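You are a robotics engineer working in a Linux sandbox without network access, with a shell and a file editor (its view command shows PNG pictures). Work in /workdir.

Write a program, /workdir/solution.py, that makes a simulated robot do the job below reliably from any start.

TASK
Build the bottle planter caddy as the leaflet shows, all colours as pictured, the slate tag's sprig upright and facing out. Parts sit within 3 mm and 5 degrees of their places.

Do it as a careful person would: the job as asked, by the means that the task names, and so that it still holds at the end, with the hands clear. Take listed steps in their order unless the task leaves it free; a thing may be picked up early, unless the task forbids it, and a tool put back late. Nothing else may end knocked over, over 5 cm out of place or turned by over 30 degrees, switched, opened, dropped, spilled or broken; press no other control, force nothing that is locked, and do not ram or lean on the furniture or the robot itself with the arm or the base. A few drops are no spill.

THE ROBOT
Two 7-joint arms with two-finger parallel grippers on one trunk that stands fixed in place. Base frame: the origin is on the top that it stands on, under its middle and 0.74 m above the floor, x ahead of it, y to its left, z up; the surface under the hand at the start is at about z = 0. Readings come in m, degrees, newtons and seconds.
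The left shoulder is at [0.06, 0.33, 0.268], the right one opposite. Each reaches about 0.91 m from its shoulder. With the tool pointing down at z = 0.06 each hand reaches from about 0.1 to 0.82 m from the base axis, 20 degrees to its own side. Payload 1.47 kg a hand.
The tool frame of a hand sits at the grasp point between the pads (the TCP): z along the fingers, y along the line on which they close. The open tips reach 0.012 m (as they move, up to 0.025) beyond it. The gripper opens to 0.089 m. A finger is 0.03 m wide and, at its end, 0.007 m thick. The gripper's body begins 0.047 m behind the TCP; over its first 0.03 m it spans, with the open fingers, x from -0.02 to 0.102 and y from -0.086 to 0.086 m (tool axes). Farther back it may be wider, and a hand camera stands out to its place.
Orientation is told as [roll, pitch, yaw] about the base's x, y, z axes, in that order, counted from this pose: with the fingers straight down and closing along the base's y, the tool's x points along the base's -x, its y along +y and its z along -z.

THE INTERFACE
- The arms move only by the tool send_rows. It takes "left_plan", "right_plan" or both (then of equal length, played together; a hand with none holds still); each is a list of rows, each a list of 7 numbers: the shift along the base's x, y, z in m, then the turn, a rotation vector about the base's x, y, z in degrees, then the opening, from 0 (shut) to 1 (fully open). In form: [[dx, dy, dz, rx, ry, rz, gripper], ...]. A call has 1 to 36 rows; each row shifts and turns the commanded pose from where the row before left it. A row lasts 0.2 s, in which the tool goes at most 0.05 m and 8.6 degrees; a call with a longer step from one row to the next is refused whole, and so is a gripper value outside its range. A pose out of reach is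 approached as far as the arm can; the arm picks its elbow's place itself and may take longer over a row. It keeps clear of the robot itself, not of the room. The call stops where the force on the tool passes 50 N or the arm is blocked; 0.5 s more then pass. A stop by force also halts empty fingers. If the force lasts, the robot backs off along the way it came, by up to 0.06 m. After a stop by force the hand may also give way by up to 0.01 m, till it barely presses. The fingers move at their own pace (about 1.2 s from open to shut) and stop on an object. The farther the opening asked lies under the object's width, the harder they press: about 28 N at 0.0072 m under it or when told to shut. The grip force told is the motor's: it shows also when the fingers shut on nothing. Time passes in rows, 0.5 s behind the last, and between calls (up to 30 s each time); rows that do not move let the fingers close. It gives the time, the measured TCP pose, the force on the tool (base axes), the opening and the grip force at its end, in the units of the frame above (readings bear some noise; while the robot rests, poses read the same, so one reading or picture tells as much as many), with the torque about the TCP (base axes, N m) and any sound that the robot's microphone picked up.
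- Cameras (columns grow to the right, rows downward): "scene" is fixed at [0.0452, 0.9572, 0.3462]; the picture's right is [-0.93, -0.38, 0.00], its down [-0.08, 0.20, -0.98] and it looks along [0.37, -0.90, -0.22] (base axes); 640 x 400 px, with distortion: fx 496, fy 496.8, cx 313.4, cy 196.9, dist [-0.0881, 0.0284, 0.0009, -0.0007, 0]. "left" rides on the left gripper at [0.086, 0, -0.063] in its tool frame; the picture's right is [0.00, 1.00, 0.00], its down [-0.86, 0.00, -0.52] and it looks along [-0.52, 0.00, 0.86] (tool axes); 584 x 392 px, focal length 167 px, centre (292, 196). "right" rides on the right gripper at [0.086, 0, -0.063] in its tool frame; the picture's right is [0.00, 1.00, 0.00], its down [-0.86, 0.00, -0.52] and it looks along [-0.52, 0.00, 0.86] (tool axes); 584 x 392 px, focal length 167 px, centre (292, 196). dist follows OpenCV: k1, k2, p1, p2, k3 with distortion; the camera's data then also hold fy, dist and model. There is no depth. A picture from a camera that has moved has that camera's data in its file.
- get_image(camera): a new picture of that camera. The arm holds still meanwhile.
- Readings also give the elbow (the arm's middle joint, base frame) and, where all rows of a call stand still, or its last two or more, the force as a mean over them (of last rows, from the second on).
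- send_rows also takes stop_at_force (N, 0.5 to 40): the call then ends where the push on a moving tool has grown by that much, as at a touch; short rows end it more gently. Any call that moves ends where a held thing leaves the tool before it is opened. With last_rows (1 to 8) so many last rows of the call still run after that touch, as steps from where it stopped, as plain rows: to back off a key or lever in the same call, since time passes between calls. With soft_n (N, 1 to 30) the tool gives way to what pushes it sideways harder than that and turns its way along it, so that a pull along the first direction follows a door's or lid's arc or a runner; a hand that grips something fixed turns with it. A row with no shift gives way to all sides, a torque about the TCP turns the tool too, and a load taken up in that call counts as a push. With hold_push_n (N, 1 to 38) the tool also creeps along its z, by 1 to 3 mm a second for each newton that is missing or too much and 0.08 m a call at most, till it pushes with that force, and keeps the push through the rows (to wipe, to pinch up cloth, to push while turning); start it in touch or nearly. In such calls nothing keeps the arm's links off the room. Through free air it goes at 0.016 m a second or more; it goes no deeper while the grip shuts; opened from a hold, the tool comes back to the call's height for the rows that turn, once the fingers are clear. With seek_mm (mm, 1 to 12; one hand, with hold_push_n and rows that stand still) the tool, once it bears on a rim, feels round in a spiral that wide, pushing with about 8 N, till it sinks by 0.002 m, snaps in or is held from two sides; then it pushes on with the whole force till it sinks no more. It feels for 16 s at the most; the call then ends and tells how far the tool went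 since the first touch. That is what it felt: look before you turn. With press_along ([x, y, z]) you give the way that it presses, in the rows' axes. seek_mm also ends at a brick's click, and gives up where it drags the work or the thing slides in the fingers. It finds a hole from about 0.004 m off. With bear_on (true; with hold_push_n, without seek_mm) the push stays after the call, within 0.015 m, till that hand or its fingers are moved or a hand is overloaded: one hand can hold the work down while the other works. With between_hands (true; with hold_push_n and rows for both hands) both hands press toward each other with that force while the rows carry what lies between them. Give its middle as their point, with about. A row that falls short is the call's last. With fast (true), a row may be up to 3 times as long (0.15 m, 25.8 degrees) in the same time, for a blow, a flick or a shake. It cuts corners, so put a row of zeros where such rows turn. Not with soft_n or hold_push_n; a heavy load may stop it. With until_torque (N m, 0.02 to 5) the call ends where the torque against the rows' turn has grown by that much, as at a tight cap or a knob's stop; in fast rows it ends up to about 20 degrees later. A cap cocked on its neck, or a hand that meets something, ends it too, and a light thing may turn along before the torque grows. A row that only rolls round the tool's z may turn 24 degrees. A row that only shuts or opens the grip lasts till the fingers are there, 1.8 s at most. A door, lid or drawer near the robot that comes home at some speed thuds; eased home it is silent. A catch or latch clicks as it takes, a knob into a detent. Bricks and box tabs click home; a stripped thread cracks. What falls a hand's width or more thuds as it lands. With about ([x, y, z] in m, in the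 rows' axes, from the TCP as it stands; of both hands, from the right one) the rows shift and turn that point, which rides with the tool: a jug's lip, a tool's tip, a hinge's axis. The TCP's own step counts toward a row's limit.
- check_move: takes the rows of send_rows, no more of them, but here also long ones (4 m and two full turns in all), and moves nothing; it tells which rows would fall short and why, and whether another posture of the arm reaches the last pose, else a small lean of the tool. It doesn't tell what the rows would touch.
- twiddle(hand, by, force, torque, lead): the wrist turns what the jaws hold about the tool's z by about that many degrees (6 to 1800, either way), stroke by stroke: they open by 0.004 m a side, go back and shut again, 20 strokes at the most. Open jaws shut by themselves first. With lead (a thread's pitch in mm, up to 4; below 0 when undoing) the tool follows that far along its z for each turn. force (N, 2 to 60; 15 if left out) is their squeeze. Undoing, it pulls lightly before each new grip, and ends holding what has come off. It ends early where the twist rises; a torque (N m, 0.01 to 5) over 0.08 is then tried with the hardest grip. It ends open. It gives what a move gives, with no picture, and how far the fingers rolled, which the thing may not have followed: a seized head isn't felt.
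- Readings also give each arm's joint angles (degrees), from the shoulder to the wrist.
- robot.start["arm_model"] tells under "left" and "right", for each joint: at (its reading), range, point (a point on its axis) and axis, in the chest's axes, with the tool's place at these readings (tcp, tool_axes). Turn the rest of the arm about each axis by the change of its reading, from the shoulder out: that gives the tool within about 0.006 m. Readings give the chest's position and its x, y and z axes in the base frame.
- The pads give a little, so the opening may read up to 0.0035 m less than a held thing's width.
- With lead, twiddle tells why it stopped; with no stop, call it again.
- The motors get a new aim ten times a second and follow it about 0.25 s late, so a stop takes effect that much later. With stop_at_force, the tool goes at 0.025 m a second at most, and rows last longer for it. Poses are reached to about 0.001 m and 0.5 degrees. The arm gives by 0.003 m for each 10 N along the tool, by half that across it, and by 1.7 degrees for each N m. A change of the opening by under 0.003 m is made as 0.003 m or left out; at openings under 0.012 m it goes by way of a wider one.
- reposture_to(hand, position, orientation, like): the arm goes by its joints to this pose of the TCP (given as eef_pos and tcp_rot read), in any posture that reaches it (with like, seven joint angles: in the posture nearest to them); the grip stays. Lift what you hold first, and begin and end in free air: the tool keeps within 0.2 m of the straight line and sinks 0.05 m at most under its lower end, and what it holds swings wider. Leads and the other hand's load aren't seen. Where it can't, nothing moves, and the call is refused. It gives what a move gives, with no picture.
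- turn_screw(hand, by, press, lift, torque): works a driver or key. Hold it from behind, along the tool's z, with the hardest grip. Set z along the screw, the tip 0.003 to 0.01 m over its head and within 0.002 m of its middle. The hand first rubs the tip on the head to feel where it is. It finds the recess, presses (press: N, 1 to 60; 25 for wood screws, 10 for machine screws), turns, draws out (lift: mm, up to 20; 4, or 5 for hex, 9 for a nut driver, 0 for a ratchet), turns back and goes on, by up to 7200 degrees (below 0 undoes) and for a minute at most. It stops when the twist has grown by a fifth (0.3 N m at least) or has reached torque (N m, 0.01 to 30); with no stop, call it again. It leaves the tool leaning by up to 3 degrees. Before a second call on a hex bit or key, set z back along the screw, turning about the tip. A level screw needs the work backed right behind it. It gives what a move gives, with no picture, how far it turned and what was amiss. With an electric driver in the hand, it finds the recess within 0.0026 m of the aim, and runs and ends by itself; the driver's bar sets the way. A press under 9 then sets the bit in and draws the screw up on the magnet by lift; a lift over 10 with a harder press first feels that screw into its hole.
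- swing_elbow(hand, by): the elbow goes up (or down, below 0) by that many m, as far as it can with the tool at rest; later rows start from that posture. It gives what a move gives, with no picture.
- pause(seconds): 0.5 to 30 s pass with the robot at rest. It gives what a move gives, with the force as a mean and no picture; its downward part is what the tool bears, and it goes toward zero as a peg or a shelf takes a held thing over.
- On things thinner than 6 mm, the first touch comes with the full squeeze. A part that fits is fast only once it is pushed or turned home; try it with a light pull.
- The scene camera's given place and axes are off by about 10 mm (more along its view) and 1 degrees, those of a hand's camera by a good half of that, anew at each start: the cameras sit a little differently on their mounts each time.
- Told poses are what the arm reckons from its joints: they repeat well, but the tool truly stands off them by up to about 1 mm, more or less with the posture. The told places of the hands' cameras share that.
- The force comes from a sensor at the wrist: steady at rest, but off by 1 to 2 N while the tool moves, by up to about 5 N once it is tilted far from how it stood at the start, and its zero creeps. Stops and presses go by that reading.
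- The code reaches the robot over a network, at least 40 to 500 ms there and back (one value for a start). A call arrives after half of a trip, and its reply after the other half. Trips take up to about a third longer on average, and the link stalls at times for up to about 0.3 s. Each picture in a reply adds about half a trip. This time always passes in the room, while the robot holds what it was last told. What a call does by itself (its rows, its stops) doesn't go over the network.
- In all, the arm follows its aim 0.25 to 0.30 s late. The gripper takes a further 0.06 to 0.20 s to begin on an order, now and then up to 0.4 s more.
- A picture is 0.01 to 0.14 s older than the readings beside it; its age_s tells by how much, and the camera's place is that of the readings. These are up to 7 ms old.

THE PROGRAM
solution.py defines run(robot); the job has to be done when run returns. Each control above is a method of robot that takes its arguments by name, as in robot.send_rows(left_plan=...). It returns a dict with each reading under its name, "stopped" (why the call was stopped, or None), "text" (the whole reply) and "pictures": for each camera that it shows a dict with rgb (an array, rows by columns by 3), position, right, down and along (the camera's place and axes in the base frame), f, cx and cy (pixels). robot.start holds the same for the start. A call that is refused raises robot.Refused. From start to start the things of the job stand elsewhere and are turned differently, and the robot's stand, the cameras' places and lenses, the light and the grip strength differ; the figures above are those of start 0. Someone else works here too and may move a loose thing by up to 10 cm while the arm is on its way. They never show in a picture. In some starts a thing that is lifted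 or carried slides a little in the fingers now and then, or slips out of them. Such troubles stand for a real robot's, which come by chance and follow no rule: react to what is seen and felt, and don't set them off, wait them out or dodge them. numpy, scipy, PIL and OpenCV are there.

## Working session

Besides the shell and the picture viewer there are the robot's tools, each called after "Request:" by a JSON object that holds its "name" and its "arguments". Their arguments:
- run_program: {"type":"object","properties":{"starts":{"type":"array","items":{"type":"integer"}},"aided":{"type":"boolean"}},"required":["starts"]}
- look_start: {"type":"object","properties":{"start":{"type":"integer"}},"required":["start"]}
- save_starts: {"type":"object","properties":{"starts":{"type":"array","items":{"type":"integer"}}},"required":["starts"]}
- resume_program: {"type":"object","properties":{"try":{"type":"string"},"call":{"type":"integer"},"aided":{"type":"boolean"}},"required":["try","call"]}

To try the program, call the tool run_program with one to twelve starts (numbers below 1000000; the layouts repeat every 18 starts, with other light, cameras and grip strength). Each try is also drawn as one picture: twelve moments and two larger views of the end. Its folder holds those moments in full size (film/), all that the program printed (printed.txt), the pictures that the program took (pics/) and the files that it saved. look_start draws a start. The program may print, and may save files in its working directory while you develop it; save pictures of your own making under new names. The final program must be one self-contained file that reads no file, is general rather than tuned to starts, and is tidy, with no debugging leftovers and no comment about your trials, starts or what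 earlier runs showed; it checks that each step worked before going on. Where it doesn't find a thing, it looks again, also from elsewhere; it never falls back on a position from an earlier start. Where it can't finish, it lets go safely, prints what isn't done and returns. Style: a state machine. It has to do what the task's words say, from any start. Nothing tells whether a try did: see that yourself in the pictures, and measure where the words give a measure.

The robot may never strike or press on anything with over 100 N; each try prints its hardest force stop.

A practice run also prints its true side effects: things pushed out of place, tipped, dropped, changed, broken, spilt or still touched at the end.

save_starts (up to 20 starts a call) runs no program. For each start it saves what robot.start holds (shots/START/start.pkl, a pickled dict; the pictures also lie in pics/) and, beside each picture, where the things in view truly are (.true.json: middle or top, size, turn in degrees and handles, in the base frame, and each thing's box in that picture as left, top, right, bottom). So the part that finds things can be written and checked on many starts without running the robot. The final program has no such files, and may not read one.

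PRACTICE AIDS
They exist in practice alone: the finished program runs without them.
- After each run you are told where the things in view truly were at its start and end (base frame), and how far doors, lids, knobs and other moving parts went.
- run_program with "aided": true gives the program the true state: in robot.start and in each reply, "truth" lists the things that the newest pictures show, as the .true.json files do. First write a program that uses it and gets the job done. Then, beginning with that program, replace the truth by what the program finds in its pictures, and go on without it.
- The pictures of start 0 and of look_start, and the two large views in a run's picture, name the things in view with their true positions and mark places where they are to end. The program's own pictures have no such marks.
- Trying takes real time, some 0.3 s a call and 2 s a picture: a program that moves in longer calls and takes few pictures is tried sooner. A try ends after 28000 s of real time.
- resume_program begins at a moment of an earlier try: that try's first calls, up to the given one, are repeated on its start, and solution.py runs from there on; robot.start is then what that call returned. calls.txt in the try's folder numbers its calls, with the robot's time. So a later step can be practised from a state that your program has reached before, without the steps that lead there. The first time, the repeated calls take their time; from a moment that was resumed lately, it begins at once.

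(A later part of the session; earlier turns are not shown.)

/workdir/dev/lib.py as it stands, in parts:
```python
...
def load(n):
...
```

```bash
cd /workdir/dev; cat p1_geometry.py p2_kit.py
```

```text
"""Builds the bottle planter caddy with two arms, guided by the hand cameras.

The job is a state machine (class Job).  It surveys the table, then takes the leaflet's steps
in order; each part is planned for, looked at, gripped, carried, seated and checked.
Lengths are in metres and angles in degrees.  A pose is a 4 x 4 matrix in the robot's base frame.
"""
import itertools

import cv2
import numpy as np
from scipy import ndimage
from scipy.optimize import least_squares
from scipy.spatial.transform import Rotation

MM = 0.001
UP = np.array([0.0, 0.0, 1.0])


# ---------------------------------------------------------------------------------- poses

def pose(rotation=np.eye(3), place=(0, 0, 0)):
    result = np.eye(4)
    result[:3, :3], result[:3, 3] = rotation, place
    return result


def shift(x, y, z):
    return pose(place=(x, y, z))


def turn(axes, degrees):
    return pose(Rotation.from_euler(axes, degrees, degrees=True).as_matrix())


def nudge(step):
    """The pose for a shift and a rotation vector (radians)."""
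    return pose(Rotation.from_rotvec(step[3:]).as_matrix(), step[:3])


def difference(start, end):
    """The shift and the rotation vector (radians) from one pose to another, in base axes."""
    return np.r_[end[:3, 3] - start[:3, 3], Rotation.from_matrix(end[:3, :3] @ start[:3, :3].T).as_rotvec()]


def apply(frame, points):
    return points @ np.swapaxes(frame[..., :3, :3], -1, -2) + frame[..., None, :3, 3]


def unit(vectors):
    return vectors / np.maximum(np.linalg.norm(vectors, axis=-1, keepdims=True), 1e-12)


def angle_between(a, b):
    return np.degrees(np.arccos(np.clip(np.sum(unit(a) * unit(b), -1), -1, 1)))


inverse = np.linalg.inv
TOOL_DOWN = turn('y', 180)


# --------------------------------------------------------------------------------- solids

def line(start, end, pitch=4 * MM):
    """Samples of a straight edge: rows of a point and its tangent."""
    start, end = np.asarray(start, float), np.asarray(end, float)
    count = int(np.clip(np.linalg.norm(end - start) / pitch, 2, 30))
    along = (np.arange(count)[:, None] + 1) / (count + 1)
    return np.c_[start + along * (end - start), np.tile(unit(end - start), (count, 1))]


def circle(x, y, z, radius, count=36):
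    angle = np.arange(count) * 2 * np.pi / count
    cos, sin = np.cos(angle), np.sin(angle)
    return np.c_[x + radius * cos, y + radius * sin, z + 0 * cos, -sin, cos, 0 * cos]


def rectangle(x, y, z, length, width):
    corners = [(x + i * length / 2, y + j * width / 2, z) for i, j in ((1, 1), (-1, 1), (-1, -1), (1, -1))]
    return np.vstack([line(corners[i - 1], corners[i]) for i in range(4)])


class Box:
    """A block between two corners, given in millimetres."""

    def __init__(self, corner, opposite):
        self.low, self.high = np.sort([corner, opposite], axis=0) * MM
        self.corners = np.array(list(itertools.product(*zip(self.low, self.high))))

    def distance(self, points):
        beyond = np.maximum(self.low - points, points - self.high)
        return np.linalg.norm(np.maximum(beyond, 0), axis=-1) + np.minimum(beyond.max(-1), 0)

    def skin(self, pitch):
        steps = [np.linspace(a, b, int((b - a) / pitch) + 2) for a, b in zip(self.low, self.high)]
        points = np.array(list(itertools.product(*steps)))
        return points[self.distance(points) > -1e-6]

    def edges(self):
        return np.vstack([line(a, b) for a, b in itertools.combinations(self.corners, 2) if np.sum(a != b) == 1])

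    def limbs(self, eye):
        return np.zeros((0, 6))


class Cone:
    """A cylinder or truncated cone round the z axis, given in millimetres."""

    def __init__(self, bottom, bottom_radius, top, top_radius):
        self.z, self.radius = np.array([bottom, top]) * MM, np.array([bottom_radius, top_radius]) * MM
        self.slope = (top_radius - bottom_radius) / (top - bottom)
        self.corners = np.vstack([circle(0, 0, z, r, 24)[:, :3] for z, r in zip(self.z, self.radius)])

    def radius_at(self, z):
        return self.radius[0] + self.slope * (z - self.z[0])

    def distance(self, points):
        z = points[..., 2]
        side = (np.hypot(points[..., 0], points[..., 1]) - self.radius_at(z)) / np.hypot(1, self.slope)
        end = np.maximum(self.z[0] - z, z - self.z[1])
        return np.where(np.minimum(side, end) > 0, np.hypot(side, end), np.maximum(side, end))

    def skin(self, pitch):
        levels = np.linspace(*self.z, int(np.ptp(self.z) / pitch) + 2)
        return np.vstack([circle(0, 0, z, self.radius_at(z), 12)[:, :3] for z in levels])

    def limbs(self, eye):
        """The two lines along which the side turns away from the eye."""
        ratio = self.radius_at(eye[2]) / max(np.hypot(eye[0], eye[1]), 1e-6)
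        if abs(ratio) > 0.9:
            return np.zeros((0, 6))
        angles = np.arctan2(eye[1], eye[0]) + np.array([-1, 1]) * np.arccos(ratio)
        return np.vstack([line(*[(r * np.cos(a), r * np.sin(a), z) for z, r in zip(self.z, self.radius)])
                          for a in angles])


class Shape:
    """A rigid body: convex solids, and the sharp edges that a camera can see on it."""

    def __init__(self, solids, edges=(np.zeros((0, 6)),), pitch=12 * MM):
        self.solids, self.edges = solids, np.vstack(edges)
        self.corners = np.vstack([solid.corners for solid in solids])
        self.skin = np.vstack([solid.skin(pitch) for solid in solids])
        self.middle = (self.corners.min(0) + self.corners.max(0)) / 2
        self.size = np.linalg.norm(self.corners - self.middle, axis=1).max()

    def distance(self, points):
        return np.min([solid.distance(points) for solid in self.solids], axis=0)

    def outline(self, eye):
        """The edge samples that the body itself does not hide from the eye."""
        samples = np.vstack([self.edges] + [solid.limbs(eye) for solid in self.solids])
        steps = np.array([2, 4, 7, 11, 16, 22, 30, 40, 52])[:, None, None] * MM
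        depth = self.distance(samples[:, :3] + steps * unit(eye - samples[:, :3])).min(0)
        return samples[depth > -0.2 * MM]


# ---------------------------------------------------------------------------- the gripper

FULL_OPENING = 89 * MM
FINGER_HALF_WIDTH = 15 * MM
HAND_BODY = [Box((-24, -53, -47), (30, 53, -77)), Box((-37, -53, -77), (37, 53, -150)),
             Box((75, -16, -62), (113, 16, -99)), Box((37, -16, -95), (100, 16, -135)),
             Box((-42, -42, -150), (42, 42, -230))]


def tip_reach(width):
    """How far the fingertips stand beyond the TCP at this opening."""
    return np.interp(width, np.array([0, 30, 54, 66, 78, 89]) * MM, np.array([25, 24.5, 22, 20, 16.5, 12]) * MM)


def fingers(width):
    """The solids of both fingers with their links, in the tool frame."""
    pad, tip = width / 2 / MM, tip_reach(width) / MM
    pieces = ((15, 0, 8, 0, 12), (15, 0, 12, 12, 40), (16, 0, 20, 40, 50), (16, 0, 29, 50, 62), (9, 8, 46, 56, 90))
    return [Box((-half, side * (pad + inner), tip - low), (half, side * (pad + outer), tip - high))
            for side in (1, -1) for half, inner, outer, low, high in pieces]


# -------------------------------------------------------------------------------- the kit
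# Each part has its origin in the middle of its foot, with z up as it stands in the caddy.

BASE_TOP, BASE_FLOOR = 34 * MM, 14 * MM
POCKETS = [(x * MM, 8 * MM) for x in (-70, 0, 70)]
MORTISES = [(x * MM, 0.0) for x in (-122, 122)]
TAG_SLOT = (0.0, -39 * MM)
RACK_FLOOR = 12 * MM
NECK_ABOVE_CUP, PLANT_ABOVE_NECK, BOARD_SHOULDER = 20 * MM, 48.5 * MM, 185 * MM

# A colour: a path in the plane of log(red / green) and log(blue / green), the path's half width,
# and the range of log brightness against the table.
COLOURS = {
    'green glass': ([(-0.6, -0.46), (-1.6, -1.38)], 0.18, (-2.6, 0.6)),
    'amber glass': ([(0.75, -0.55), (0.97, -0.98), (1.35, -0.45), (0.9, -0.42)], 0.17, (-2.0, 1.0)),
    'blue glass': ([(-0.2, 0.62), (-0.5, 1.3)], 0.18, (-2.4, 1.0)),
    'green plant': ([(-0.3, -0.5), (-0.6, -1.15)], 0.17, (-5.0, -1.6)),
    'purple plant': ([(0.45, 0.4), (0.9, 0.9)], 0.2, (-5.0, -1.6)),
    'yellow plant': ([(0.33, -0.75), (0.4, -1.35)], 0.16, (-4.2, -0.9)),
    'light wood': ([(0.23, -0.1), (0.35, -0.38)], 0.09, (-1.3, 0.7)),
    'wood': ([(0.26, -0.17), (0.72, -0.78)], 0.1, (-2.9, 0.5)),
    'walnut': ([(0.1, 0.23), (0.33, -0.04), (0.5, -0.2)], 0.075, (-2.6, -0.1)),
    'slate': ([(-0.04, 0.24), (0.1, -0.1)], 0.12, (-4.5, -1.1)),
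}


class Kind:
    """What the parts of one kind share.

    rests: the stable poses, before any turn about the vertical.
    twins: the turns that leave the part looking the same.
    """

    def __init__(self, name, shape, rests, twins):
        self.name, self.shape, self.twins = name, shape, np.array(twins)
        self.rests = [self.resting(turn('xy', tilt), level) for tilt, level in rests]
        self.round = len(twins) > 4

    def resting(self, tilt, level):
        return shift(0, 0, level - apply(tilt, self.shape.corners)[:, 2].min()) @ tilt


def block_shape(boxes, marks=()):
    return Shape(boxes, [box.edges() for box in boxes] + list(marks))


def rim(height):
    return [circle(0, 0, height * MM, 27 * MM), circle(0, 0, height * MM, 24 * MM)]


ANY_TURN = [turn('z', angle) for angle in range(0, 360, 10)]
HALF_TURN = [np.eye(4), turn('z', 180)]
STANDING, IN_RACK = ((0, 0), 0), ((0, 0), RACK_FLOOR)

BASE = Kind('base', Shape([Box((-140, -52, 0), (140, 52, 34))],
                          [rectangle(0, 0, BASE_TOP, 280 * MM, 104 * MM), rectangle(*TAG_SLOT, BASE_TOP, 61.2 * MM, 5.8 * MM)]
                          + [circle(*at, BASE_TOP, 27.75 * MM) for at in POCKETS]
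                          + [rectangle(*at, BASE_TOP, 12.6 * MM, 44.6 * MM) for at in MORTISES]),
            [STANDING], [np.eye(4)])
CUP = Kind('cup', Shape([Cone(0, 27, 70, 27)], rim(70) + [circle(0, 0, 0, 27 * MM)]),
           [STANDING, ((0, 90), 0)], ANY_TURN)
NECK = Kind('neck', Shape([Cone(0, 11, 30, 11), Cone(30, 11, 55, 27), Cone(55, 27, 80, 27)],
                          rim(80) + [circle(0, 0, 0, 11 * MM, 12)]),
            [STANDING, IN_RACK, ((0, 73.8), 0)], ANY_TURN)
PLANT = Kind('succulent', Shape([Cone(0, 19, 36, 20.5), Cone(36, 23, 48, 23), Cone(48, 23, 60, 12)],
                                [circle(0, 0, 0, 19 * MM), circle(0, 0, 46 * MM, 23 * MM)]),
             [STANDING, ((0, 80), 0)], ANY_TURN)
TAG = Kind('tag', block_shape([Box((-30, -2.5, 0), (30, 2.5, 50))]),
           [IN_RACK, ((90, 0), 0)], [np.eye(4)])
BOARD = Kind('end board', block_shape([Box((-6, -22, 0), (6, 22, 185)), Box((-6, -8, 185), (6, 8, 205))]),
             [IN_RACK, ((0, 90), 0)], HALF_TURN)
HANDLE = Kind('handle', block_shape([Box((-140, -16, 0), (140, 16, 14))],
                                    [rectangle(*at, 14 * MM, 12.8 * MM, 16.8 * MM) for at in MORTISES]),
              [IN_RACK, STANDING], HALF_TURN)


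class Part:
    """One part of the kit: where it is (None while unknown) and its seat in the base's frame."""

    def __init__(self, name, kind, colour, seat=None):
        self.name, self.kind, self.colour, self.seat = name, kind, colour, seat
        self.shape = kind.shape
        self.pose = None
        self.seated = False

    def middle(self):
        return apply(self.pose, self.shape.middle[None])[0]


def leaflet_parts():
    """The parts in the leaflet's order.  Colours run from left to right as seen from the tag."""
    glasses, plants = ('green', 'amber', 'blue'), ('green', 'purple', 'yellow')
    neck_level = BASE_FLOOR + NECK_ABOVE_CUP
    rows = ((CUP, glasses, 'glass', BASE_FLOOR), (NECK, glasses, 'glass', neck_level),
            (PLANT, plants, 'plant', neck_level + PLANT_ABOVE_NECK))
    parts = [Part('base', BASE, 'light wood')]
    for kind, hues, stuff, level in rows:
        parts += [Part(f'{hue} {kind.name}', kind, f'{hue} {stuff}', shift(*at, level)) for hue, at in zip(hues, POCKETS)]
    parts.append(Part('slate tag', TAG, 'slate', shift(*TAG_SLOT, BASE_FLOOR)))
    parts += [Part(f'{side} end board', BOARD, 'wood', shift(*at, BASE_FLOOR)) for side, at in zip(('left', 'right'), MORTISES)]
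    parts.append(Part('handle', HANDLE, 'walnut', shift(0, 0, BASE_FLOOR + BOARD_SHOULDER)))
    return parts
```

```bash
cd /workdir/dev; cat p3_vision.py
```

```text
# ------------------------------------------------------------------------------- pictures

class Camera:
    """A hand camera: how it truly sits against its told place, and its colour cast."""

    def __init__(self):
        self.error = np.eye(4)
        self.cast = np.zeros(3, np.float32)


class View:
    """One picture, with the tool's pose and the fingers' opening when it was taken."""

    def __init__(self, camera, picture, tool, width):
        self.camera, self.rgb, self.tool, self.width = camera, picture['rgb'], tool, width
        axes = Rotation.from_matrix(np.array([picture[key] for key in ('right', 'down', 'along')]).T)
        self.told = pose(axes.as_matrix(), picture['position'])
        self.lens = np.array([[picture['f'], 0, picture['cx'] - 0.5], [0, picture['f'], picture['cy'] - 0.5], [0, 0, 1]])
        self.light = ((self.rgb / 255.0) ** 2.2).astype(np.float32)
        self.smooth = cv2.GaussianBlur(self.light, (0, 0), 0.7) + 0.002
        self.matched = None, None

    @property
    def pose(self):
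        return self.told @ self.camera.error

    @property
    def eye(self):
        return self.pose[:3, 3]

    def project(self, points):
        """Pixels and depths of points in the base frame."""
        scaled = apply(inverse(self.pose), points) @ self.lens.T
        return scaled[..., :2] / np.maximum(scaled[..., 2:], 0.01), scaled[..., 2]

    def homography(self, origin, across, down):
        """Maps the cells of a plane, given by its origin and two steps, to pixels."""
        return self.lens @ self.pose[:3, :3].T @ np.array([across, down, origin - self.eye]).T

    def silhouette(self, solids, frame, margin=0):
        mask = np.zeros(self.rgb.shape[:2], np.uint8)
        for solid in solids:
            pixels, depth = self.project(apply(frame, solid.corners))
            if depth.max() > 0.02:
                cv2.fillConvexPoly(mask, cv2.convexHull(np.int32(pixels * 8)), 1, shift=3)
        return cv2.dilate(mask, np.ones((2 * margin + 1,) * 2, np.uint8)) > 0

    def clear(self, blockers=()):
        """The pixels that neither the gripper nor one of the given parts covers."""
        covered = self.silhouette(fingers(self.width) + HAND_BODY[:1], self.tool, 3)
        for part in blockers:
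            covered |= self.silhouette(part.shape.solids, part.pose, 2)
        return ~covered

    def table_light(self):
        """The log colours of the brighter pixels that lie where the table is."""
        grid = np.mgrid[0.04:0.5:0.01, -0.35:0.35:0.01, 0:1].reshape(3, -1).T + (0, self.eye[1], 0)
        pixels = self.project(grid)[0]
        colours = np.log(sample(self.smooth, pixels[sample(self.clear(), pixels)]))
        return colours[colours[:, 1] >= np.percentile(colours[:, 1], 55)] if len(colours) else np.zeros((1, 3))

    def likeness(self, colour):
        """How well each pixel matches one of COLOURS, from 0 to 1."""
        if self.matched[0] != colour:
            self.matched = colour, self.match(colour)
        return self.matched[1]

    def match(self, colour):
        path, half_width, (darkest, brightest) = COLOURS[colour]
        light = self.smooth * np.exp(-self.camera.cast - max(float(np.median(self.table_light()[:, 1])), -1.6))
        peak = np.maximum(np.maximum(light[..., 0], light[..., 1]), light[..., 2])
        red, green, blue = cv2.split(np.log(light + 0.15 * peak[..., None]))
        stray = np.inf
        for (u0, v0), (u1, v1) in zip(path, path[1:]):
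            u, v, du, dv = red - green - u0, blue - green - v0, u1 - u0, v1 - v0
            along = np.clip((u * du + v * dv) / (du * du + dv * dv), 0, 1)
            stray = np.minimum(stray, ((u - along * du) ** 2 + (v - along * dv) ** 2) / half_width ** 2)
        stray += ((np.log(peak) - np.clip(np.log(peak), darkest, brightest)) / 0.3) ** 2
        return 1 / (1 + stray * stray * stray)


def sample(image, pixels):
    """The image's values at the nearest pixels; zero outside it."""
    columns, rows = np.rint(pixels).astype(int).T
    inside = (columns >= 0) & (columns < image.shape[1]) & (rows >= 0) & (rows < image.shape[0])
    values = np.zeros((len(pixels), *image.shape[2:]), image.dtype)
    values[inside] = image[rows[inside], columns[inside]]
    return values


def warp(image, homography, size):
    """Resamples a picture on a plane.  What lies behind the camera comes out as zero."""
    result = cv2.warpPerspective(image, homography, size, flags=cv2.WARP_INVERSE_MAP | cv2.INTER_LINEAR)
    a, b, c = homography[2]
    result[a * np.arange(size[0]) + c < -b * np.arange(size[1])[:, None]] = 0
    return result


def balance_colour(camera, views):
    """Takes the camera's colour cast from the table, which is nearly white."""
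    casts = []
    for view in views:
        colours = view.table_light()
        colours = colours[colours.max(1) < -0.05]
        if len(colours) > 50:
            casts.append(np.median(colours - colours[:, 1:2], axis=0))
    if casts:
        camera.cast = np.median(casts, axis=0).astype(np.float32)


def calibrate_on_features(camera, views):
    """Finds the camera's mounting error at which the rays to matching features meet."""
    sift, cell, cells = cv2.SIFT_create(700, contrastThreshold=0.015, enable_precise_upscale=True), 2 * MM, 440
    features = []
    for view in views:
        plane = view.homography(np.r_[view.eye[:2] - cells * cell / 2, 0], (cell, 0, 0), (0, cell, 0))
        free = cv2.erode(np.uint8(view.clear()), np.ones((15, 15)), borderValue=0)
        grey = warp(cv2.cvtColor(view.rgb, cv2.COLOR_RGB2GRAY), plane, (cells, cells))
        keys, looks = sift.detectAndCompute(grey, warp(free, plane, (cells, cells)))
        if len(keys) > 10:
            rays = np.array([(*key.pt, 1) for key in keys]) @ (inverse(view.lens) @ plane).T
            features.append((view, unit(rays), looks))
    matches = [(one.told, other.told, rays[best.queryIdx], other_rays[best.trainIdx])
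               for (one, rays, looks), (other, other_rays, other_looks) in itertools.combinations(features, 2)
               if np.linalg.norm(one.eye - other.eye) < 0.33
               for best, second in cv2.BFMatcher().knnMatch(looks, other_looks, k=2)
               if best.distance < 0.75 * second.distance]
    if len(matches) < 100:
        return
    first, second, first_rays, second_rays = map(np.array, zip(*matches))

    def misses(error):
        a, b = first @ nudge(error), second @ nudge(error)
        ray_a, ray_b = np.einsum('nij,nj->ni', a[:, :3, :3], first_rays), np.einsum('nij,nj->ni', b[:, :3, :3], second_rays)
        normal_a, normal_b = (np.cross(b[:, :3, 3] - a[:, :3, 3], ray) for ray in (ray_a, ray_b))
        return views[0].lens[0, 0] * np.sum(normal_a * ray_b, 1) / np.sqrt(np.sum(normal_a ** 2 + normal_b ** 2, 1))

    error = np.zeros(6)
    for pixels in (3, 1, 0.4, 0.2):
        error = least_squares(misses, error, loss='cauchy', f_scale=pixels, x_scale=0.01).x
    camera.error = nudge(error)


# ------------------------------------------------------------------------- finding a part

CELL = 3 * MM


class Area:
    """A grid of square cells on the table; rows run along x and columns along y."""

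    def __init__(self, low, high, cell=CELL):
        self.low, self.cell = np.array(low, float), cell
        self.counts = tuple(int(n) for n in np.ceil((np.array(high) - self.low) / cell))
        self.x, self.y = self.low[:, None, None] + np.indices(self.counts) * cell

    def picture(self, view, image, height):
        plane = view.homography(np.r_[self.low, height], (0, self.cell, 0), (self.cell, 0, 0))
        return warp(image, plane, self.counts[::-1])

    def points(self, height):
        return np.dstack([self.x, self.y, np.full(self.counts, height)])


class ColourCloud:
    """For each place in an area, the share of the views that show a given colour there."""

    def __init__(self, views, colour, area, blockers=()):
        self.area, self.layers, self.sources = area, {}, []
        for view in views:
            away = np.hypot(area.x - view.eye[0], area.y - view.eye[1]) / view.eye[2]
            if away.min() < 1:
                clear = np.float32(view.clear(blockers))
                self.sources.append((view, np.dstack([view.likeness(colour) * clear, clear]),
                                     np.float32(np.exp(-(away / 0.7) ** 2))[..., None]))

    def layer(self, height):
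        key = round(height / (2 * MM))
        if key not in self.layers:
            total = np.zeros((*self.area.counts, 2), np.float32)
            for view, image, weight in self.sources:
                total += self.area.picture(view, image, key * 2 * MM) * weight
            self.layers[key] = (total[..., 0] / (total[..., 1] + 0.05)) ** 2
        return self.layers[key]


def stencil(kind, frame, height):
    """A kernel for one level of a posed part: positive inside it and negative just outside."""
    reach = np.ceil((kind.shape.size + 15 * MM) / CELL) * CELL
    points = apply(inverse(frame), Area((-reach, -reach), (reach + CELL / 2,) * 2).points(height))
    distance = kind.shape.distance(points)
    inside, outside = distance < 0.5 * MM, (distance > 4 * MM) & (distance < 13 * MM)
    if kind is BASE:
        holes = np.any([np.hypot(points[..., 0] - x, points[..., 1] - y) < 26 * MM for x, y in POCKETS], axis=0)
        inside, outside = inside & ~holes, outside | holes
    return np.float32(inside / max(inside.sum(), 1) - outside / max(outside.sum(), 1))


def proposals(kind, cloud, rests, count):
    """The poses, best first, at which the part's shape matches the colour cloud."""
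    found = []
    for rest in rests:
        middle = apply(rest, kind.shape.middle[None])[0]
        rest = shift(-middle[0], -middle[1], 0) @ rest
        heights = apply(rest, kind.shape.corners)[:, 2]
        top, tall = heights.max() - MM, np.ptp(heights)
        upright = abs(rest[2, 2]) > 0.99
        levels = ([top] if tall < 0.04 or upright and kind in (CUP, NECK) else top - tall * np.array([0.15, 0.35, 0.55]))
        step = 360 if kind.round and upright else 4 if kind.shape.size > 0.12 else 12
        best, best_yaw = np.full(cloud.area.counts, -1.0), np.zeros(cloud.area.counts)
        for yaw in range(0, 180 if len(kind.twins) == 2 and upright else 360, step):
            frame = turn('z', yaw) @ rest
            score = np.mean([cv2.filter2D(cloud.layer(z), -1, stencil(kind, frame, z), borderType=cv2.BORDER_CONSTANT)
                             for z in levels], axis=0)
            best_yaw[score > best] = yaw
            best = np.maximum(best, score)
        peaks = np.argwhere((best == ndimage.maximum_filter(best, 13)) & (best > 0.06))
        for cell in sorted(map(tuple, peaks), key=lambda cell: -best[cell])[:count]:
            found.append((best[cell], shift(cloud.area.x[cell], cloud.area.y[cell], 0) @ turn('z', best_yaw[cell]) @ rest))
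    return sorted(found, key=lambda item: -item[0])


# ------------------------------------------------------------------------ measuring a part

def edge_equations(view, clear, shape, frame, window):
    """Looks for each model edge in the picture, within a window across it.

    Returns the edge points, how many pixels each moves across its edge for a shift of the point,
    how many pixels the edge that was found lies off, and how distinct it is (0 to 1).
    """
    samples = shape.outline(apply(inverse(frame), view.eye[None])[0])
    points, tangents = apply(frame, samples[:, :3]), samples[:, 3:] @ frame[:3, :3].T
    pixels, depth = view.project(points)
    seen = sample(clear, pixels) & (depth > 0.03) & (angle_between(tangents, points - view.eye) % 170 > 10)
    points, tangents, pixels, depth = points[seen], tangents[seen], pixels[seen], depth[seen]
    if not len(points):
        return np.zeros((0, 3)), np.zeros((0, 3)), np.zeros(0), np.zeros(0)
    along = unit(view.project(points + 0.1 * MM * tangents)[0] - pixels)
    across = np.c_[-along[:, 1], along[:, 0]]
    slopes = np.stack([np.sum((view.project(points + 0.01 * MM * axis)[0] - pixels) * across, 1)
                       for axis in np.eye(3)], 1) / (0.01 * MM)
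    reach = np.clip(window * np.linalg.norm(slopes, axis=1), 1.2, 14)[:, None]
    offsets = np.arange(-np.ceil(reach.max()) - 2, np.ceil(reach.max()) + 2.1, 0.25)
    probes = np.float32(pixels[:, None] + offsets[:, None] * across[:, None])
    profile = sum(cv2.remap(view.light, np.float32(probes + side * along[:, None]), None, cv2.INTER_CUBIC,
                            borderMode=cv2.BORDER_REPLICATE) for side in (-1, 0, 1)) / 3
    steep = np.linalg.norm(ndimage.gaussian_filter1d(profile, 2.2, axis=1, order=1), axis=2)
    contrast = 4 * steep / (np.linalg.norm(ndimage.gaussian_filter1d(profile, 4, axis=1), axis=2) + 0.03)
    distinct = contrast ** 2 / (contrast ** 2 + 0.1 ** 2)
    peak = (steep >= np.roll(steep, 1, 1)) & (steep >= np.roll(steep, -1, 1)) & (np.abs(offsets) <= reach)
    merit = peak * distinct * np.exp(-0.5 * (offsets / reach) ** 2)
    rows, best = np.arange(len(points)), np.clip(merit.argmax(1), 1, len(offsets) - 2)
    before, at, after = (steep[rows, best + i] for i in (-1, 0, 1))
    found = offsets[best] + 0.125 * (before - after) / np.minimum(before - 2 * at + after, -1e-9)
    return points, slopes, found, np.where(merit.max(1) > 0, distinct[rows, best], 0)


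def fit(shape, frame, views, spread, window=5 * MM, blockers=(), axes=np.eye(3), cameras=(), camera_spread=None):
    """Refines a pose until the shape's edges lie on those in the pictures.

    spread tells how far the pose may plausibly be off: three shifts (mm) and three turns (degrees)
    along the given axes.  The mounts of the listed cameras are refined too.
    Returns the pose and the share of the edge samples that the pictures confirm.
    """
    scale = np.array([MM] * 3 + [np.pi / 180] * 3)
    stiffness = np.concatenate([1 / (np.array(s) * scale) ** 2 for s in [spread] + [camera_spread] * len(cameras)])
    moved, support = np.zeros(len(stiffness)), 0.0
    clears = [view.clear([part for part in blockers if hides(part, view, shape, frame)]) for view in views]
    for width in np.r_[np.geomspace(window, 0.7 * MM, 5), 0.7 * MM]:
        pivot = apply(frame, shape.middle[None])[0]
        jacobians, misses, weights, scales = [], [], [], []
        for view, clear in zip(views, clears):
            points, slopes, found, distinct = edge_equations(view, clear, shape, frame, width)
            blocks = [slopes @ axes, np.cross(points - pivot, slopes) @ axes]
            for camera in cameras:
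                own = -view.pose[:3, :3] * (view.camera is camera)
                blocks += [slopes @ own, np.cross(points - view.eye, slopes) @ own]
            jacobians.append(np.hstack(blocks))
            misses.append(found)
            weights.append(distinct)
            scales.append(np.maximum(0.3, 0.3 * width * np.linalg.norm(slopes, axis=1)))
        if sum(map(len, misses)) < 12:
            return frame, 0.0
        jacobian, miss, weight, tolerance = map(np.concatenate, (jacobians, misses, weights, scales))
        step = np.zeros(len(stiffness))
        for attempt in range(6):
            loose = tolerance * (3 if attempt < 2 else 1)
            trust = weight / (loose ** 2 + (miss - jacobian @ step) ** 2) / 6
            step = np.linalg.solve(jacobian.T @ (trust[:, None] * jacobian) + np.diag(stiffness),
                                   jacobian.T @ (trust * miss) - stiffness * moved)
        moved += step
        frame = shift(*pivot) @ nudge(np.r_[axes @ step[:3], axes @ step[3:6]]) @ shift(*-pivot) @ frame
        for i, camera in enumerate(cameras, 1):
            camera.error = camera.error @ nudge(step[6 * i:6 * i + 6])
        support = np.mean(weight * (np.abs(miss - jacobian @ step) < 0.7))
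    return frame, support


def hides(part, view, shape, frame):
    """Whether the part lies between the camera and some of the shape."""
    if part.pose is None:
        return False
    targets = apply(frame, shape.skin[::7])
    steps = np.arange(0.01, 0.25, 0.008)[:, None, None]
    rays = targets + steps * unit(view.eye - targets)
    return part.shape.distance(apply(inverse(part.pose), rays)).min() < 0


def colour_match(part, frame, views, blockers=()):
    """The share of the part's colour inside its silhouette, less that just outside it."""
    sums = np.zeros((2, 2))
    for view in views:
        clear = view.clear([other for other in blockers if hides(other, view, part.shape, frame)])
        inside = view.silhouette(part.shape.solids, frame)
        band = view.silhouette(part.shape.solids, frame, 5) & ~view.silhouette(part.shape.solids, frame, 1)
        likeness = view.likeness(part.colour)
        sums += [(likeness[mask & clear].sum(), np.sum(mask & clear)) for mask in (inside, band)]
    shares = sums[:, 0] / np.maximum(sums[:, 1], 30)
    return shares[0] - shares[1]


def best_views(views, point, count):
    """The views that show a point from nearest by."""
    showing = [view for view in views if view.project(point[None])[1][0] > 0.03
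               and sample(view.clear(), view.project(point[None])[0])[0]]
    return sorted(showing, key=lambda view: np.linalg.norm(view.eye - point))[:count]


# ---------------------------------------------------------------------- everything else

def stereo_points(one, other):
    """The points that two views agree on, where the pictures show some texture."""
    baseline, focal, size, farthest = other.eye - one.eye, 150.0, 480, 0.5
    across = unit(baseline)
    down = unit(np.cross(-UP, across))
    axes = np.array([across, down, np.cross(across, down)]).T
    lens = np.array([[focal, 0, size / 2], [0, focal, size / 2], [0, 0, 1]])
    greys, frees = [], []
    for view in (one, other):
        mapping = view.lens @ view.pose[:3, :3].T @ axes @ inverse(lens)
        shade = warp(np.log(view.smooth.mean(2) + 0.01), mapping, (size, size))
        frees.append(cv2.erode(warp(np.uint8(view.clear()), mapping, (size, size)), np.ones((5, 5))) > 0)
        greys.append(shade)
    span = focal * np.linalg.norm(baseline)
    least, count = int(span / farthest), 16 * int(np.ceil(span * (1 / 0.13 - 1 / farthest) / 16))
    padded = [np.pad(np.uint8(np.clip(230 + 50 * (grey - np.median(grey[free])) - 50, 0, 255)), ((0, 0), (least + count, 0)))
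              for grey, free in zip(greys, frees)]
    matcher = cv2.StereoSGBM_create(least, count, 5, P1=200, P2=1200, disp12MaxDiff=1, preFilterCap=20,
                                    uniquenessRatio=15, speckleWindowSize=60, speckleRange=1, mode=cv2.STEREO_SGBM_MODE_HH4)
    disparity = matcher.compute(*padded)[:, least + count:] / 16
    textured = cv2.blur(np.abs(cv2.Sobel(greys[0], cv2.CV_32F, 1, 0)), (3, 3)) > 0.25
    rows, columns = np.nonzero((disparity > least) & frees[0] & textured)
    disparity = disparity[rows, columns]
    shared = sample(frees[1], np.c_[columns - disparity, rows])
    rays = np.c_[columns, rows, np.ones(len(rows))] @ (axes @ inverse(lens)).T
    return (one.eye + rays * (span / disparity)[:, None])[shared]


def height_map(views, area):
    """The height of whatever stands in each cell, where several pairs of views agree on it."""
    votes = np.zeros((*area.counts, int(0.32 / area.cell)), np.uint8)
    for one, other in itertools.combinations(views, 2):
        if 0.05 < np.linalg.norm(one.eye - other.eye) < 0.2:
            cells = np.rint((stereo_points(one, other) - (*area.low, 0)) / area.cell).astype(int)
            hit = np.zeros(votes.shape, bool)
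            hit[tuple(cells[np.all((cells >= 0) & (cells < votes.shape), axis=1)].T)] = True
            votes += hit
    return votes
```

```bash
cd /workdir/dev; cat lib.py survey_exp.py t2.py t3.py; cat ../kin.py
```

```text
"""offline helpers"""
import glob,pickle,time,sys,os
D=os.path.dirname(os.path.abspath(__file__))
for f in sorted(glob.glob(D+'/p[0-9]_*.py')): exec(compile(open(f).read(),f,'exec'))
np.set_printoptions(precision=2,suppress=True,linewidth=170)
def load(n):
    f=sorted(glob.glob(f'/workdir/runs/00[89]_start{n}/survey.pkl')+glob.glob(f'/workdir/runs/010_start{n}/survey.pkl'))[-1]
    st,L=pickle.load(open(f,'rb'));T={}
    for h,p,l,t in L:
        for x in t or []:
            if 'size' in x and 'centre' in x: T[(x['name'],tuple(x['centre']))]=x
    cams={h:Camera() for h in('left','right')}
    V=[View(cams[h],p,shift(*l[h+'_eef_pos'])@turn('xyz',l[h+'_tcp_rot'])@TOOL_DOWN,l[h+'_grip_width']) for h,p,l,t in L]
    return st,cams,V,list(T.values())
def truth_of(T,part):
    w=part.name.split();k={'base':'caddy base','cup':w[0]+' bottle cup','neck':w[0]+' bottle neck','succulent':part.name,'tag':'engraved slate tag','board':'end board','handle':'handle bar'}[w[-1]]
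    return [t for t in T if t['name']==k]
def draw(view,items,sc=2):
    im=cv2.resize(view.rgb,None,fx=sc,fy=sc,interpolation=cv2.INTER_CUBIC)
    for shape,frame in items:
        s=shape.outline(apply(inverse(frame),view.eye[None])[0]);u,d=view.project(apply(frame,s[:,:3]))
        for p in u[d>.02]: cv2.circle(im,(int((p[0]+.5)*sc),int((p[1]+.5)*sc)),1 if sc>2 else 0,(255,0,255),-1)
    return im
def save(ims,cols,name='a'):
    ims=list(ims)
    while len(ims)%cols: ims.append(ims[0]*0)
    cv2.imwrite(f'/workdir/tmp/{name}.png',np.vstack([np.hstack(ims[i:i+cols]) for i in range(0,len(ims),cols)])[...,::-1])
import numpy as np, pickle, time
from scipy.spatial.transform import Rotation as Rot
DOWN = np.diag([-1.0, 1.0, -1.0])
def pose(R=np.eye(3), p=(0, 0, 0)):
    T = np.eye(4); T[:3, :3], T[:3, 3] = R, p
    return T
def turn(axis, deg): return Rot.from_euler(axis, deg, degrees=True).as_matrix()
class Arm:
    def __init__(s, robot, name):
        s.robot, s.name = robot, name
        s.side = 1 if name == 'left' else -1
        s.axis = np.array(robot.start['arm_model'][name]['point'][0][:2])
        s.read(robot.start); s.aim = s.pose; s.grip = 1.0
    def read(s, r):
        n = s.name; s.reply = r
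        s.pose = pose(turn('xyz', r[n + '_tcp_rot']) @ DOWN, r[n + '_eef_pos'])
        s.joints = np.array(r[n + '_joint angles'])
    def polar(s, T, near=180):
        d = T[:2, 3] - s.axis; az = np.degrees(np.arctan2(d[1], d[0]))
        R = turn('z', -az) @ T[:3, :3] @ DOWN
        c = np.cross([0, 0, 1], R[:, 2]); n = np.linalg.norm(c)
        sw = c / max(n, 1e-9) * np.arctan2(n, R[2, 2])
        Z = Rot.from_rotvec(-sw).as_matrix() @ R
        spin = np.degrees(np.arctan2(Z[1, 0], Z[0, 0]))
        return np.array([np.hypot(*d), az, T[2, 3], (spin - near + 180) % 360 + near - 180, *np.degrees(sw[:2])])
    def unpolar(s, c):
        R = turn('z', c[1])
        return pose(R @ Rot.from_rotvec([c[4], c[5], 0], degrees=True).as_matrix() @ turn('z', c[3]) @ DOWN, [*(s.axis + c[0] * R[:2, 0]), c[2]])
    def sweep(s, b):
        a = s.polar(s.aim, 180 + s.side * s.joints[6]); b = np.array(b, float); d = b - a
        n = int(np.ceil(max(np.linalg.norm([d[0], np.radians(d[1]) * max(a[0], b[0]), d[2]]) / .045, (abs(d[1] + d[3]) + np.hypot(*d[4:]) + abs(d[1]) * .4) / 8, 1)))
        P = [s.aim] + [s.unpolar(a + d * (i + 1) / n) for i in range(n)]
        rows = [[*(B[:3, 3] - A[:3, 3]), *Rot.from_matrix(B[:3, :3] @ A[:3, :3].T).as_rotvec(degrees=True), s.grip] for A, B in zip(P, P[1:])]
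        for i in range(0, n, 36):
            r = s.robot.send_rows(**{s.name + '_plan': rows[i:i + 36]})
        s.read(r); s.aim = P[-1]; e = np.linalg.norm(s.pose[:3, 3] - s.aim[:3, 3])
        if e > .004 or r['stopped']:
            print('!!', s.name, b, e, r['text'][-300:]); s.aim = s.pose
def run(robot):
    L, R = Arm(robot, 'left'), Arm(robot, 'right'); log = []
    for a in (L, R):
        c = a.polar(a.aim, 180 + a.side * a.joints[6]); c[2] = .37; a.sweep(c)
    R.sweep([.29, -70, .38, 180, 0, 0])
    t0 = time.time()
    for a, arcs in ((L, ((.27, -60, 100, 7), (.52, 90, -50, 11))), (R, ((.27, -20, 70, 5), (.52, 60, -5, 6)))):
        for r, a0, a1, n in arcs:
            for i, az in enumerate(np.linspace(a0, a1, n)):
                spin = 90 if a1 > a0 else 270
                a.sweep([r, az, .35, spin + (-30, 0, 30, 0)[i % 4], (-10 if spin == 90 else 10) * (i % 2), 8 * (1 - i % 3)])
                p = robot.get_image(camera=a.name)
                log.append((a.name, p['pictures'][a.name], {k: v for k, v in a.reply.items() if k.startswith(a.name)}, p.get('truth')))
        a.sweep([.29, 0, .38, 180, 0, 0]); a.sweep([.29, 80 * a.side, .38, 180, 0, 0])
    print('real', time.time() - t0, 'sim', a.reply['t'])
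    pickle.dump(({k: v for k, v in robot.start.items()}, log), open('survey.pkl', 'wb'))
from lib import *
cal=pickle.load(open('/workdir/tmp/cal.pkl','rb'))
for n in map(int,sys.argv[1:]):
    st,cams,V,T=load(n)
    for h,c in cams.items(): c.error,c.cast=cal[n,h]
    area=Area((-.03,-.5),(.72,1.0));parts=leaflet_parts();clouds={}
    print('==',n)
    for p in parts:
        if p.name=='right end board': continue
        t0=time.time()
        if p.colour not in clouds: clouds={p.colour:ColourCloud(V,p.colour,area)}
        pr=proposals(p.kind,clouds[p.colour],p.kind.rests,3);t1=time.time()
        tr=truth_of(T,p);out=[]
        if p.kind is BASE:
            s,f=pr[0];vs=best_views(V,f[:3,3],16);r=[]
            for ff in(f,f@shift(0,.016,0)@turn('z',180)):
                r.append(fit(p.shape,ff,vs,(10,10,1,.2,.2,5),6*MM))
            f=max(r,key=lambda x:x[1])[0];e0=[c.error.copy() for c in cams.values()]
            g,su=fit(p.shape,f,vs,(10,10,.3,.1,.1,5),3*MM,cameras=list(cams.values()),camera_spread=(2,2,2,.4,.4,.4))
            print('  base',[round(x[1],2) for x in r],round(su,2),(g[:2,3]-tr[0]['centre'][:2])*1e3,[difference(a,c.error)*([1e3]*3+[57.3]*3) for a,c in zip(e0,cams.values())]);continue
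        for s,f in pr[:8]:
            vs=best_views(V,apply(f,p.shape.middle[None])[0],6)
            g,su=fit(p.shape,f,vs,(8,8,1,.5,.5,8));cm=colour_match(p,g,vs)
            m=apply(g,p.shape.middle[None])[0];e=min(np.linalg.norm((m-t['centre'])[:2]) for t in tr)*1e3 if tr else -1
            out.append((su*cm,'%.2f/%.2f/%.2f(%s%.1f)'%(s,su,cm,'' if f[2,2]>.9 else 'L',e)))
        print('  ',p.name,' '.join(o for _,o in sorted(out)[::-1][:4]),'%.1f+%.1fs'%(t1-t0,time.time()-t1))
from lib import *
cal=pickle.load(open('/workdir/tmp/cal.pkl','rb'));ims=[]
for n in map(int,sys.argv[1:]):
    st,cams,V,T=load(n)
    for h,c in cams.items(): c.error,c.cast=cal[n,h]
    area=Area((-.03,-.6),(.8,1.0),6*MM);t0=time.time()
    vo=height_map(V,area);print(time.time()-t0)
    for th in(2,3):
        occ=vo>=th
        lab,k=ndimage.label(occ,np.ones((3,3,3)));sz=np.bincount(lab.ravel());occ&=sz[lab]>=4
        H=(occ*np.arange(vo.shape[2])).max(2)*area.cell
        im=cv2.applyColorMap(np.uint8(H/.3*255),cv2.COLORMAP_TURBO)[::-1,::-1,::-1]
        ims.append(cv2.resize(im,None,fx=3,fy=3,interpolation=0))
save(ims,2)
import numpy as np
from scipy.spatial.transform import Rotation as Rot
R0=np.diag([-1.,1,-1])
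def rot(r,p,y): return Rot.from_euler('xyz',[r,p,y],degrees=True).as_matrix()@R0
def skew(a): return np.array([[0,-a[2],a[1]],[a[2],0,-a[0]],[-a[1],a[0],0]])
class Kin:
    def __init__(s,start,h):
        m=start['arm_model'][h]; c=np.array(start['chest position'])
        s.q0=np.radians(m['at']); s.lim=np.radians(m['range']); s.pt=np.array(m['point'])+c
        s.ax=np.array(m['axis']); s.ax/=np.linalg.norm(s.ax,axis=1)[:,None]
        s.tcp=np.array(m['tcp'])+c; s.R=np.array(m['tool_axes']).T
        s.K=np.array([skew(a) for a in s.ax]); s.K2=s.K@s.K
    def fk(s,q):
        d=q-s.q0; Rs=np.eye(3)+np.sin(d)[:,None,None]*s.K+(1-np.cos(d))[:,None,None]*s.K2
        R=np.eye(3);t=np.zeros(3);P=np.zeros((7,3));A=np.zeros((7,3))
        for i in range(7):
            P[i]=R@s.pt[i]+t;A[i]=R@s.ax[i]
            R=R@Rs[i];t=P[i]-R@s.pt[i]
        return R@s.tcp+t,R@s.R,P,A
```

```bash
cd /workdir; cat lay.py; ls tmp; ls runs; python3 -c "
import pickle
s=pickle.load(open('shots/0/start.pkl','rb'))
for k,v in s.items():
    if k not in('pictures',): print(k, str(v)[:1500])
"
```

```text
import json,glob,numpy as np,cv2
def truth(n):
    T={}
    for f in sorted(glob.glob(f'/workdir/shots/{n}/pics/*.true.json')):
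        for t in json.load(open(f))['things']:
            T[(t['name'],tuple(t['centre']))]=t
    return list(T.values())
if __name__=='__main__':
    S=330;ims=[]
    names=set()
    for n in range(18):
        im=np.full((int(.95*S),int(1.9*S),3),255,np.uint8)
        f=lambda x,y:(int((1.0-y)*S),int((.8-x)*S))
        for y in(.33,-.33): cv2.circle(im,f(.06,y),int(.063*S),(0,0,0),1)
        cv2.circle(im,f(0,0),int(.03*S),(0,0,0),1)
        for t in truth(n):
            names.add(t['name'])
            c=t['centre'];s=t['size'];a=np.radians(t['yaw']);nm=t['name']
            col=(0,150,0) if 'green' in nm else (0,130,255) if 'amber' in nm else (255,0,0) if 'blue' in nm else (150,0,150) if 'purple' in nm else (0,200,200) if 'yellow' in nm else (60,60,60)
            if 'bottle' in nm or 'succ' in nm:
                cv2.circle(im,f(*c[:2]),int(.027*S),col,-1 if 'succ' in nm else 1)
                if 'neck' in nm: cv2.circle(im,f(*c[:2]),3,col,1)
            else:
                R=np.array([[np.cos(a),-np.sin(a)],[np.sin(a),np.cos(a)]])
                P=[f(*(c[:2]+R@[i*s[0]/2,j*s[1]/2])) for i,j in((1,1),(1,-1),(-1,-1),(-1,1))]
                cv2.polylines(im,[np.array(P)],True,col,1)
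                if 'base' in nm and 'caddy' in nm: cv2.line(im,f(*(c[:2]+R@[-.03,-.039])),f(*(c[:2]+R@[.03,-.039])),(0,0,255),2)
        cv2.putText(im,str(n),(5,25),0,.8,(0,0,0),2);cv2.rectangle(im,(0,0),(im.shape[1]-1,im.shape[0]-1),(200,200,200));ims.append(im)
    cv2.imwrite('tmp/a.png',np.vstack([np.hstack(ims[i:i+3]) for i in range(0,18,3)]))
    print(names)
S.pkl
a.png
b.png
ba.pkl
c.png
cal.pkl
cal1.npy
002_start1
003_start1
004_start1
005_start1
006_start1
007_start1
008_start0
008_start14
008_start4
009_start1
009_start10
009_start11
009_start12
009_start13
009_start2
009_start3
009_start5
009_start6
009_start7
009_start8
009_start9
stopped None
text t: 0.0
left_eef_pos: [0.3819, 0.0875, 0.3064]
left_tcp_rot: [0.1, 0.0, 0.0]
left_ft_force: [0.0, 0.0, 0.0]
left_wrist_torque: [0.0, 0.0, 0.0]
left_grip_width: 0.0888
left_gripper_force: 0.1
left_joint angles: [44.2, -14.9, -6.3, 119.4, -1.7, 75.4, -141.4]
left_elbow: [0.0461, 0.351, 0.5649]
right_eef_pos: [0.4251, -0.263, 0.2672]
right_tcp_rot: [0.0, 0.0, 0.1]
right_ft_force: [0.0, 0.0, 0.0]
right_wrist_torque: [0.0, 0.0, 0.0]
right_grip_width: 0.0888
right_gripper_force: 0.1
right_joint angles: [75.1, -37.0, -51.7, 129.2, -28.9, 77.6, -143.5]
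right_elbow: [0.061, -0.4858, 0.522]
chest position: [0.0001, -0.0001, 0.268]
chest axes: [[1.0, 0.0004, 0.0], [-0.0004, 1.0, 0.0], [0.0, 0.0, 1.0]]
t 0.0
left_eef_pos [0.3819, 0.0875, 0.3064]
left_tcp_rot [0.1, 0.0, 0.0]
left_ft_force [0.0, 0.0, 0.0]
left_wrist_torque [0.0, 0.0, 0.0]
left_grip_width 0.0888
left_gripper_force 0.1
left_joint angles [44.2, -14.9, -6.3, 119.4, -1.7, 75.4, -141.4]
left_elbow [0.0461, 0.351, 0.5649]
right_eef_pos [0.4251, -0.263, 0.2672]
right_tcp_rot [0.0, 0.0, 0.1]
right_ft_force [0.0, 0.0, 0.0]
right_wrist_torque [0.0, 0.0, 0.0]
right_grip_width 0.0888
right_gripper_force 0.1
right_joint angles [75.1, -37.0, -51.7, 129.2, -28.9, 77.6, -143.5]
right_elbow [0.061, -0.4858, 0.522]
chest position [0.0001, -0.0001, 0.268]
chest axes [[1.0, 0.0004, 0.0], [-0.0004, 1.0, 0.0], [0.0, 0.0, 1.0]]
arm_model {'left': {'at': [44.22, -14.85, -6.31, 119.37, -1.74, 75.41, -141.41], 'range': [[-175.0, 175.0], [-116.0, 118.0], [-175.0, 175.0], [-3.0, 181.0], [-175.0, 175.0], [-95.0, 178.0], [-175.0, 175.0]], 'point': [[0.06, 0.33, 0.0], [0.06, 0.33, 0.0], [0.0062, 0.3824, 0.2832], [0.0463, 0.3513, 0.2966], [0.3223, 0.1344, 0.2852], [0.3223, 0.1344, 0.2852], [0.3818, 0.0871, 0.1882]], 'axis': [[0.0, 0.0, -1.0], [0.6974, 0.7167, 0.0], [0.1837, -0.1787, -0.9666], [0.6171, 0.7864, -0.0281], [-0.7569, 0.6029, 0.2521], [0.6233, 0.782, 0.0012], [-0.0006, -0.0011, 1.0]], 'slides': [False, False, False, False, False, False, False], 'tcp': [0.3819, 0.0873, 0.0384], 'tool_axes': [[-1.0, -0.0005, -0.0006], [-0.0005, 1.0, 0.0011], [0.0006, 0.0011, -1.0]]}, 'right': {'at': [75.07, -37.01, -51.72, 129.18, -28.94, 77.6, -143.54], 'range': [[-175.0, 175.0], [-116.0, 118.0], [-175.0, 175.0], [-3.0, 181.0], [-175.0, 175.0], [-95.0, 178.0], [-175.0, 175.0]], 'point': [[0.06, -0.33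, 0.0], [0.06, -0.33, 0.0], [0.0146, -0.5004, 0.234], [0.0611, -0.486, 0.2536], [0.3639, -0.3084, 0.246], [0.3639, -0.3084, 0.246], [0.4249, -0.2632, 0.149]], 'axis': [[0.0, 0.0, 1.0], [-0.9662, 0.2576, 0.0], [-0.1551, -0.5817, 0.7985], [-0.437, 0.7653, 0.4726], [0.7848, 0.5812, -0.2154], [-0.5951, 0.8036, 0.0001], [-0.0005, -0.0003, -1.0]], 'slides': [False, False, False, False, False, False, False], 'tcp': [0.4249, -0.2632, -0.0008], 'tool_axes': [[-1.0, -0.0011, 0.0005], [-0.0011, 1.0, -0.0003], [-0.0005, -0.0003, -1.0]]}}
```

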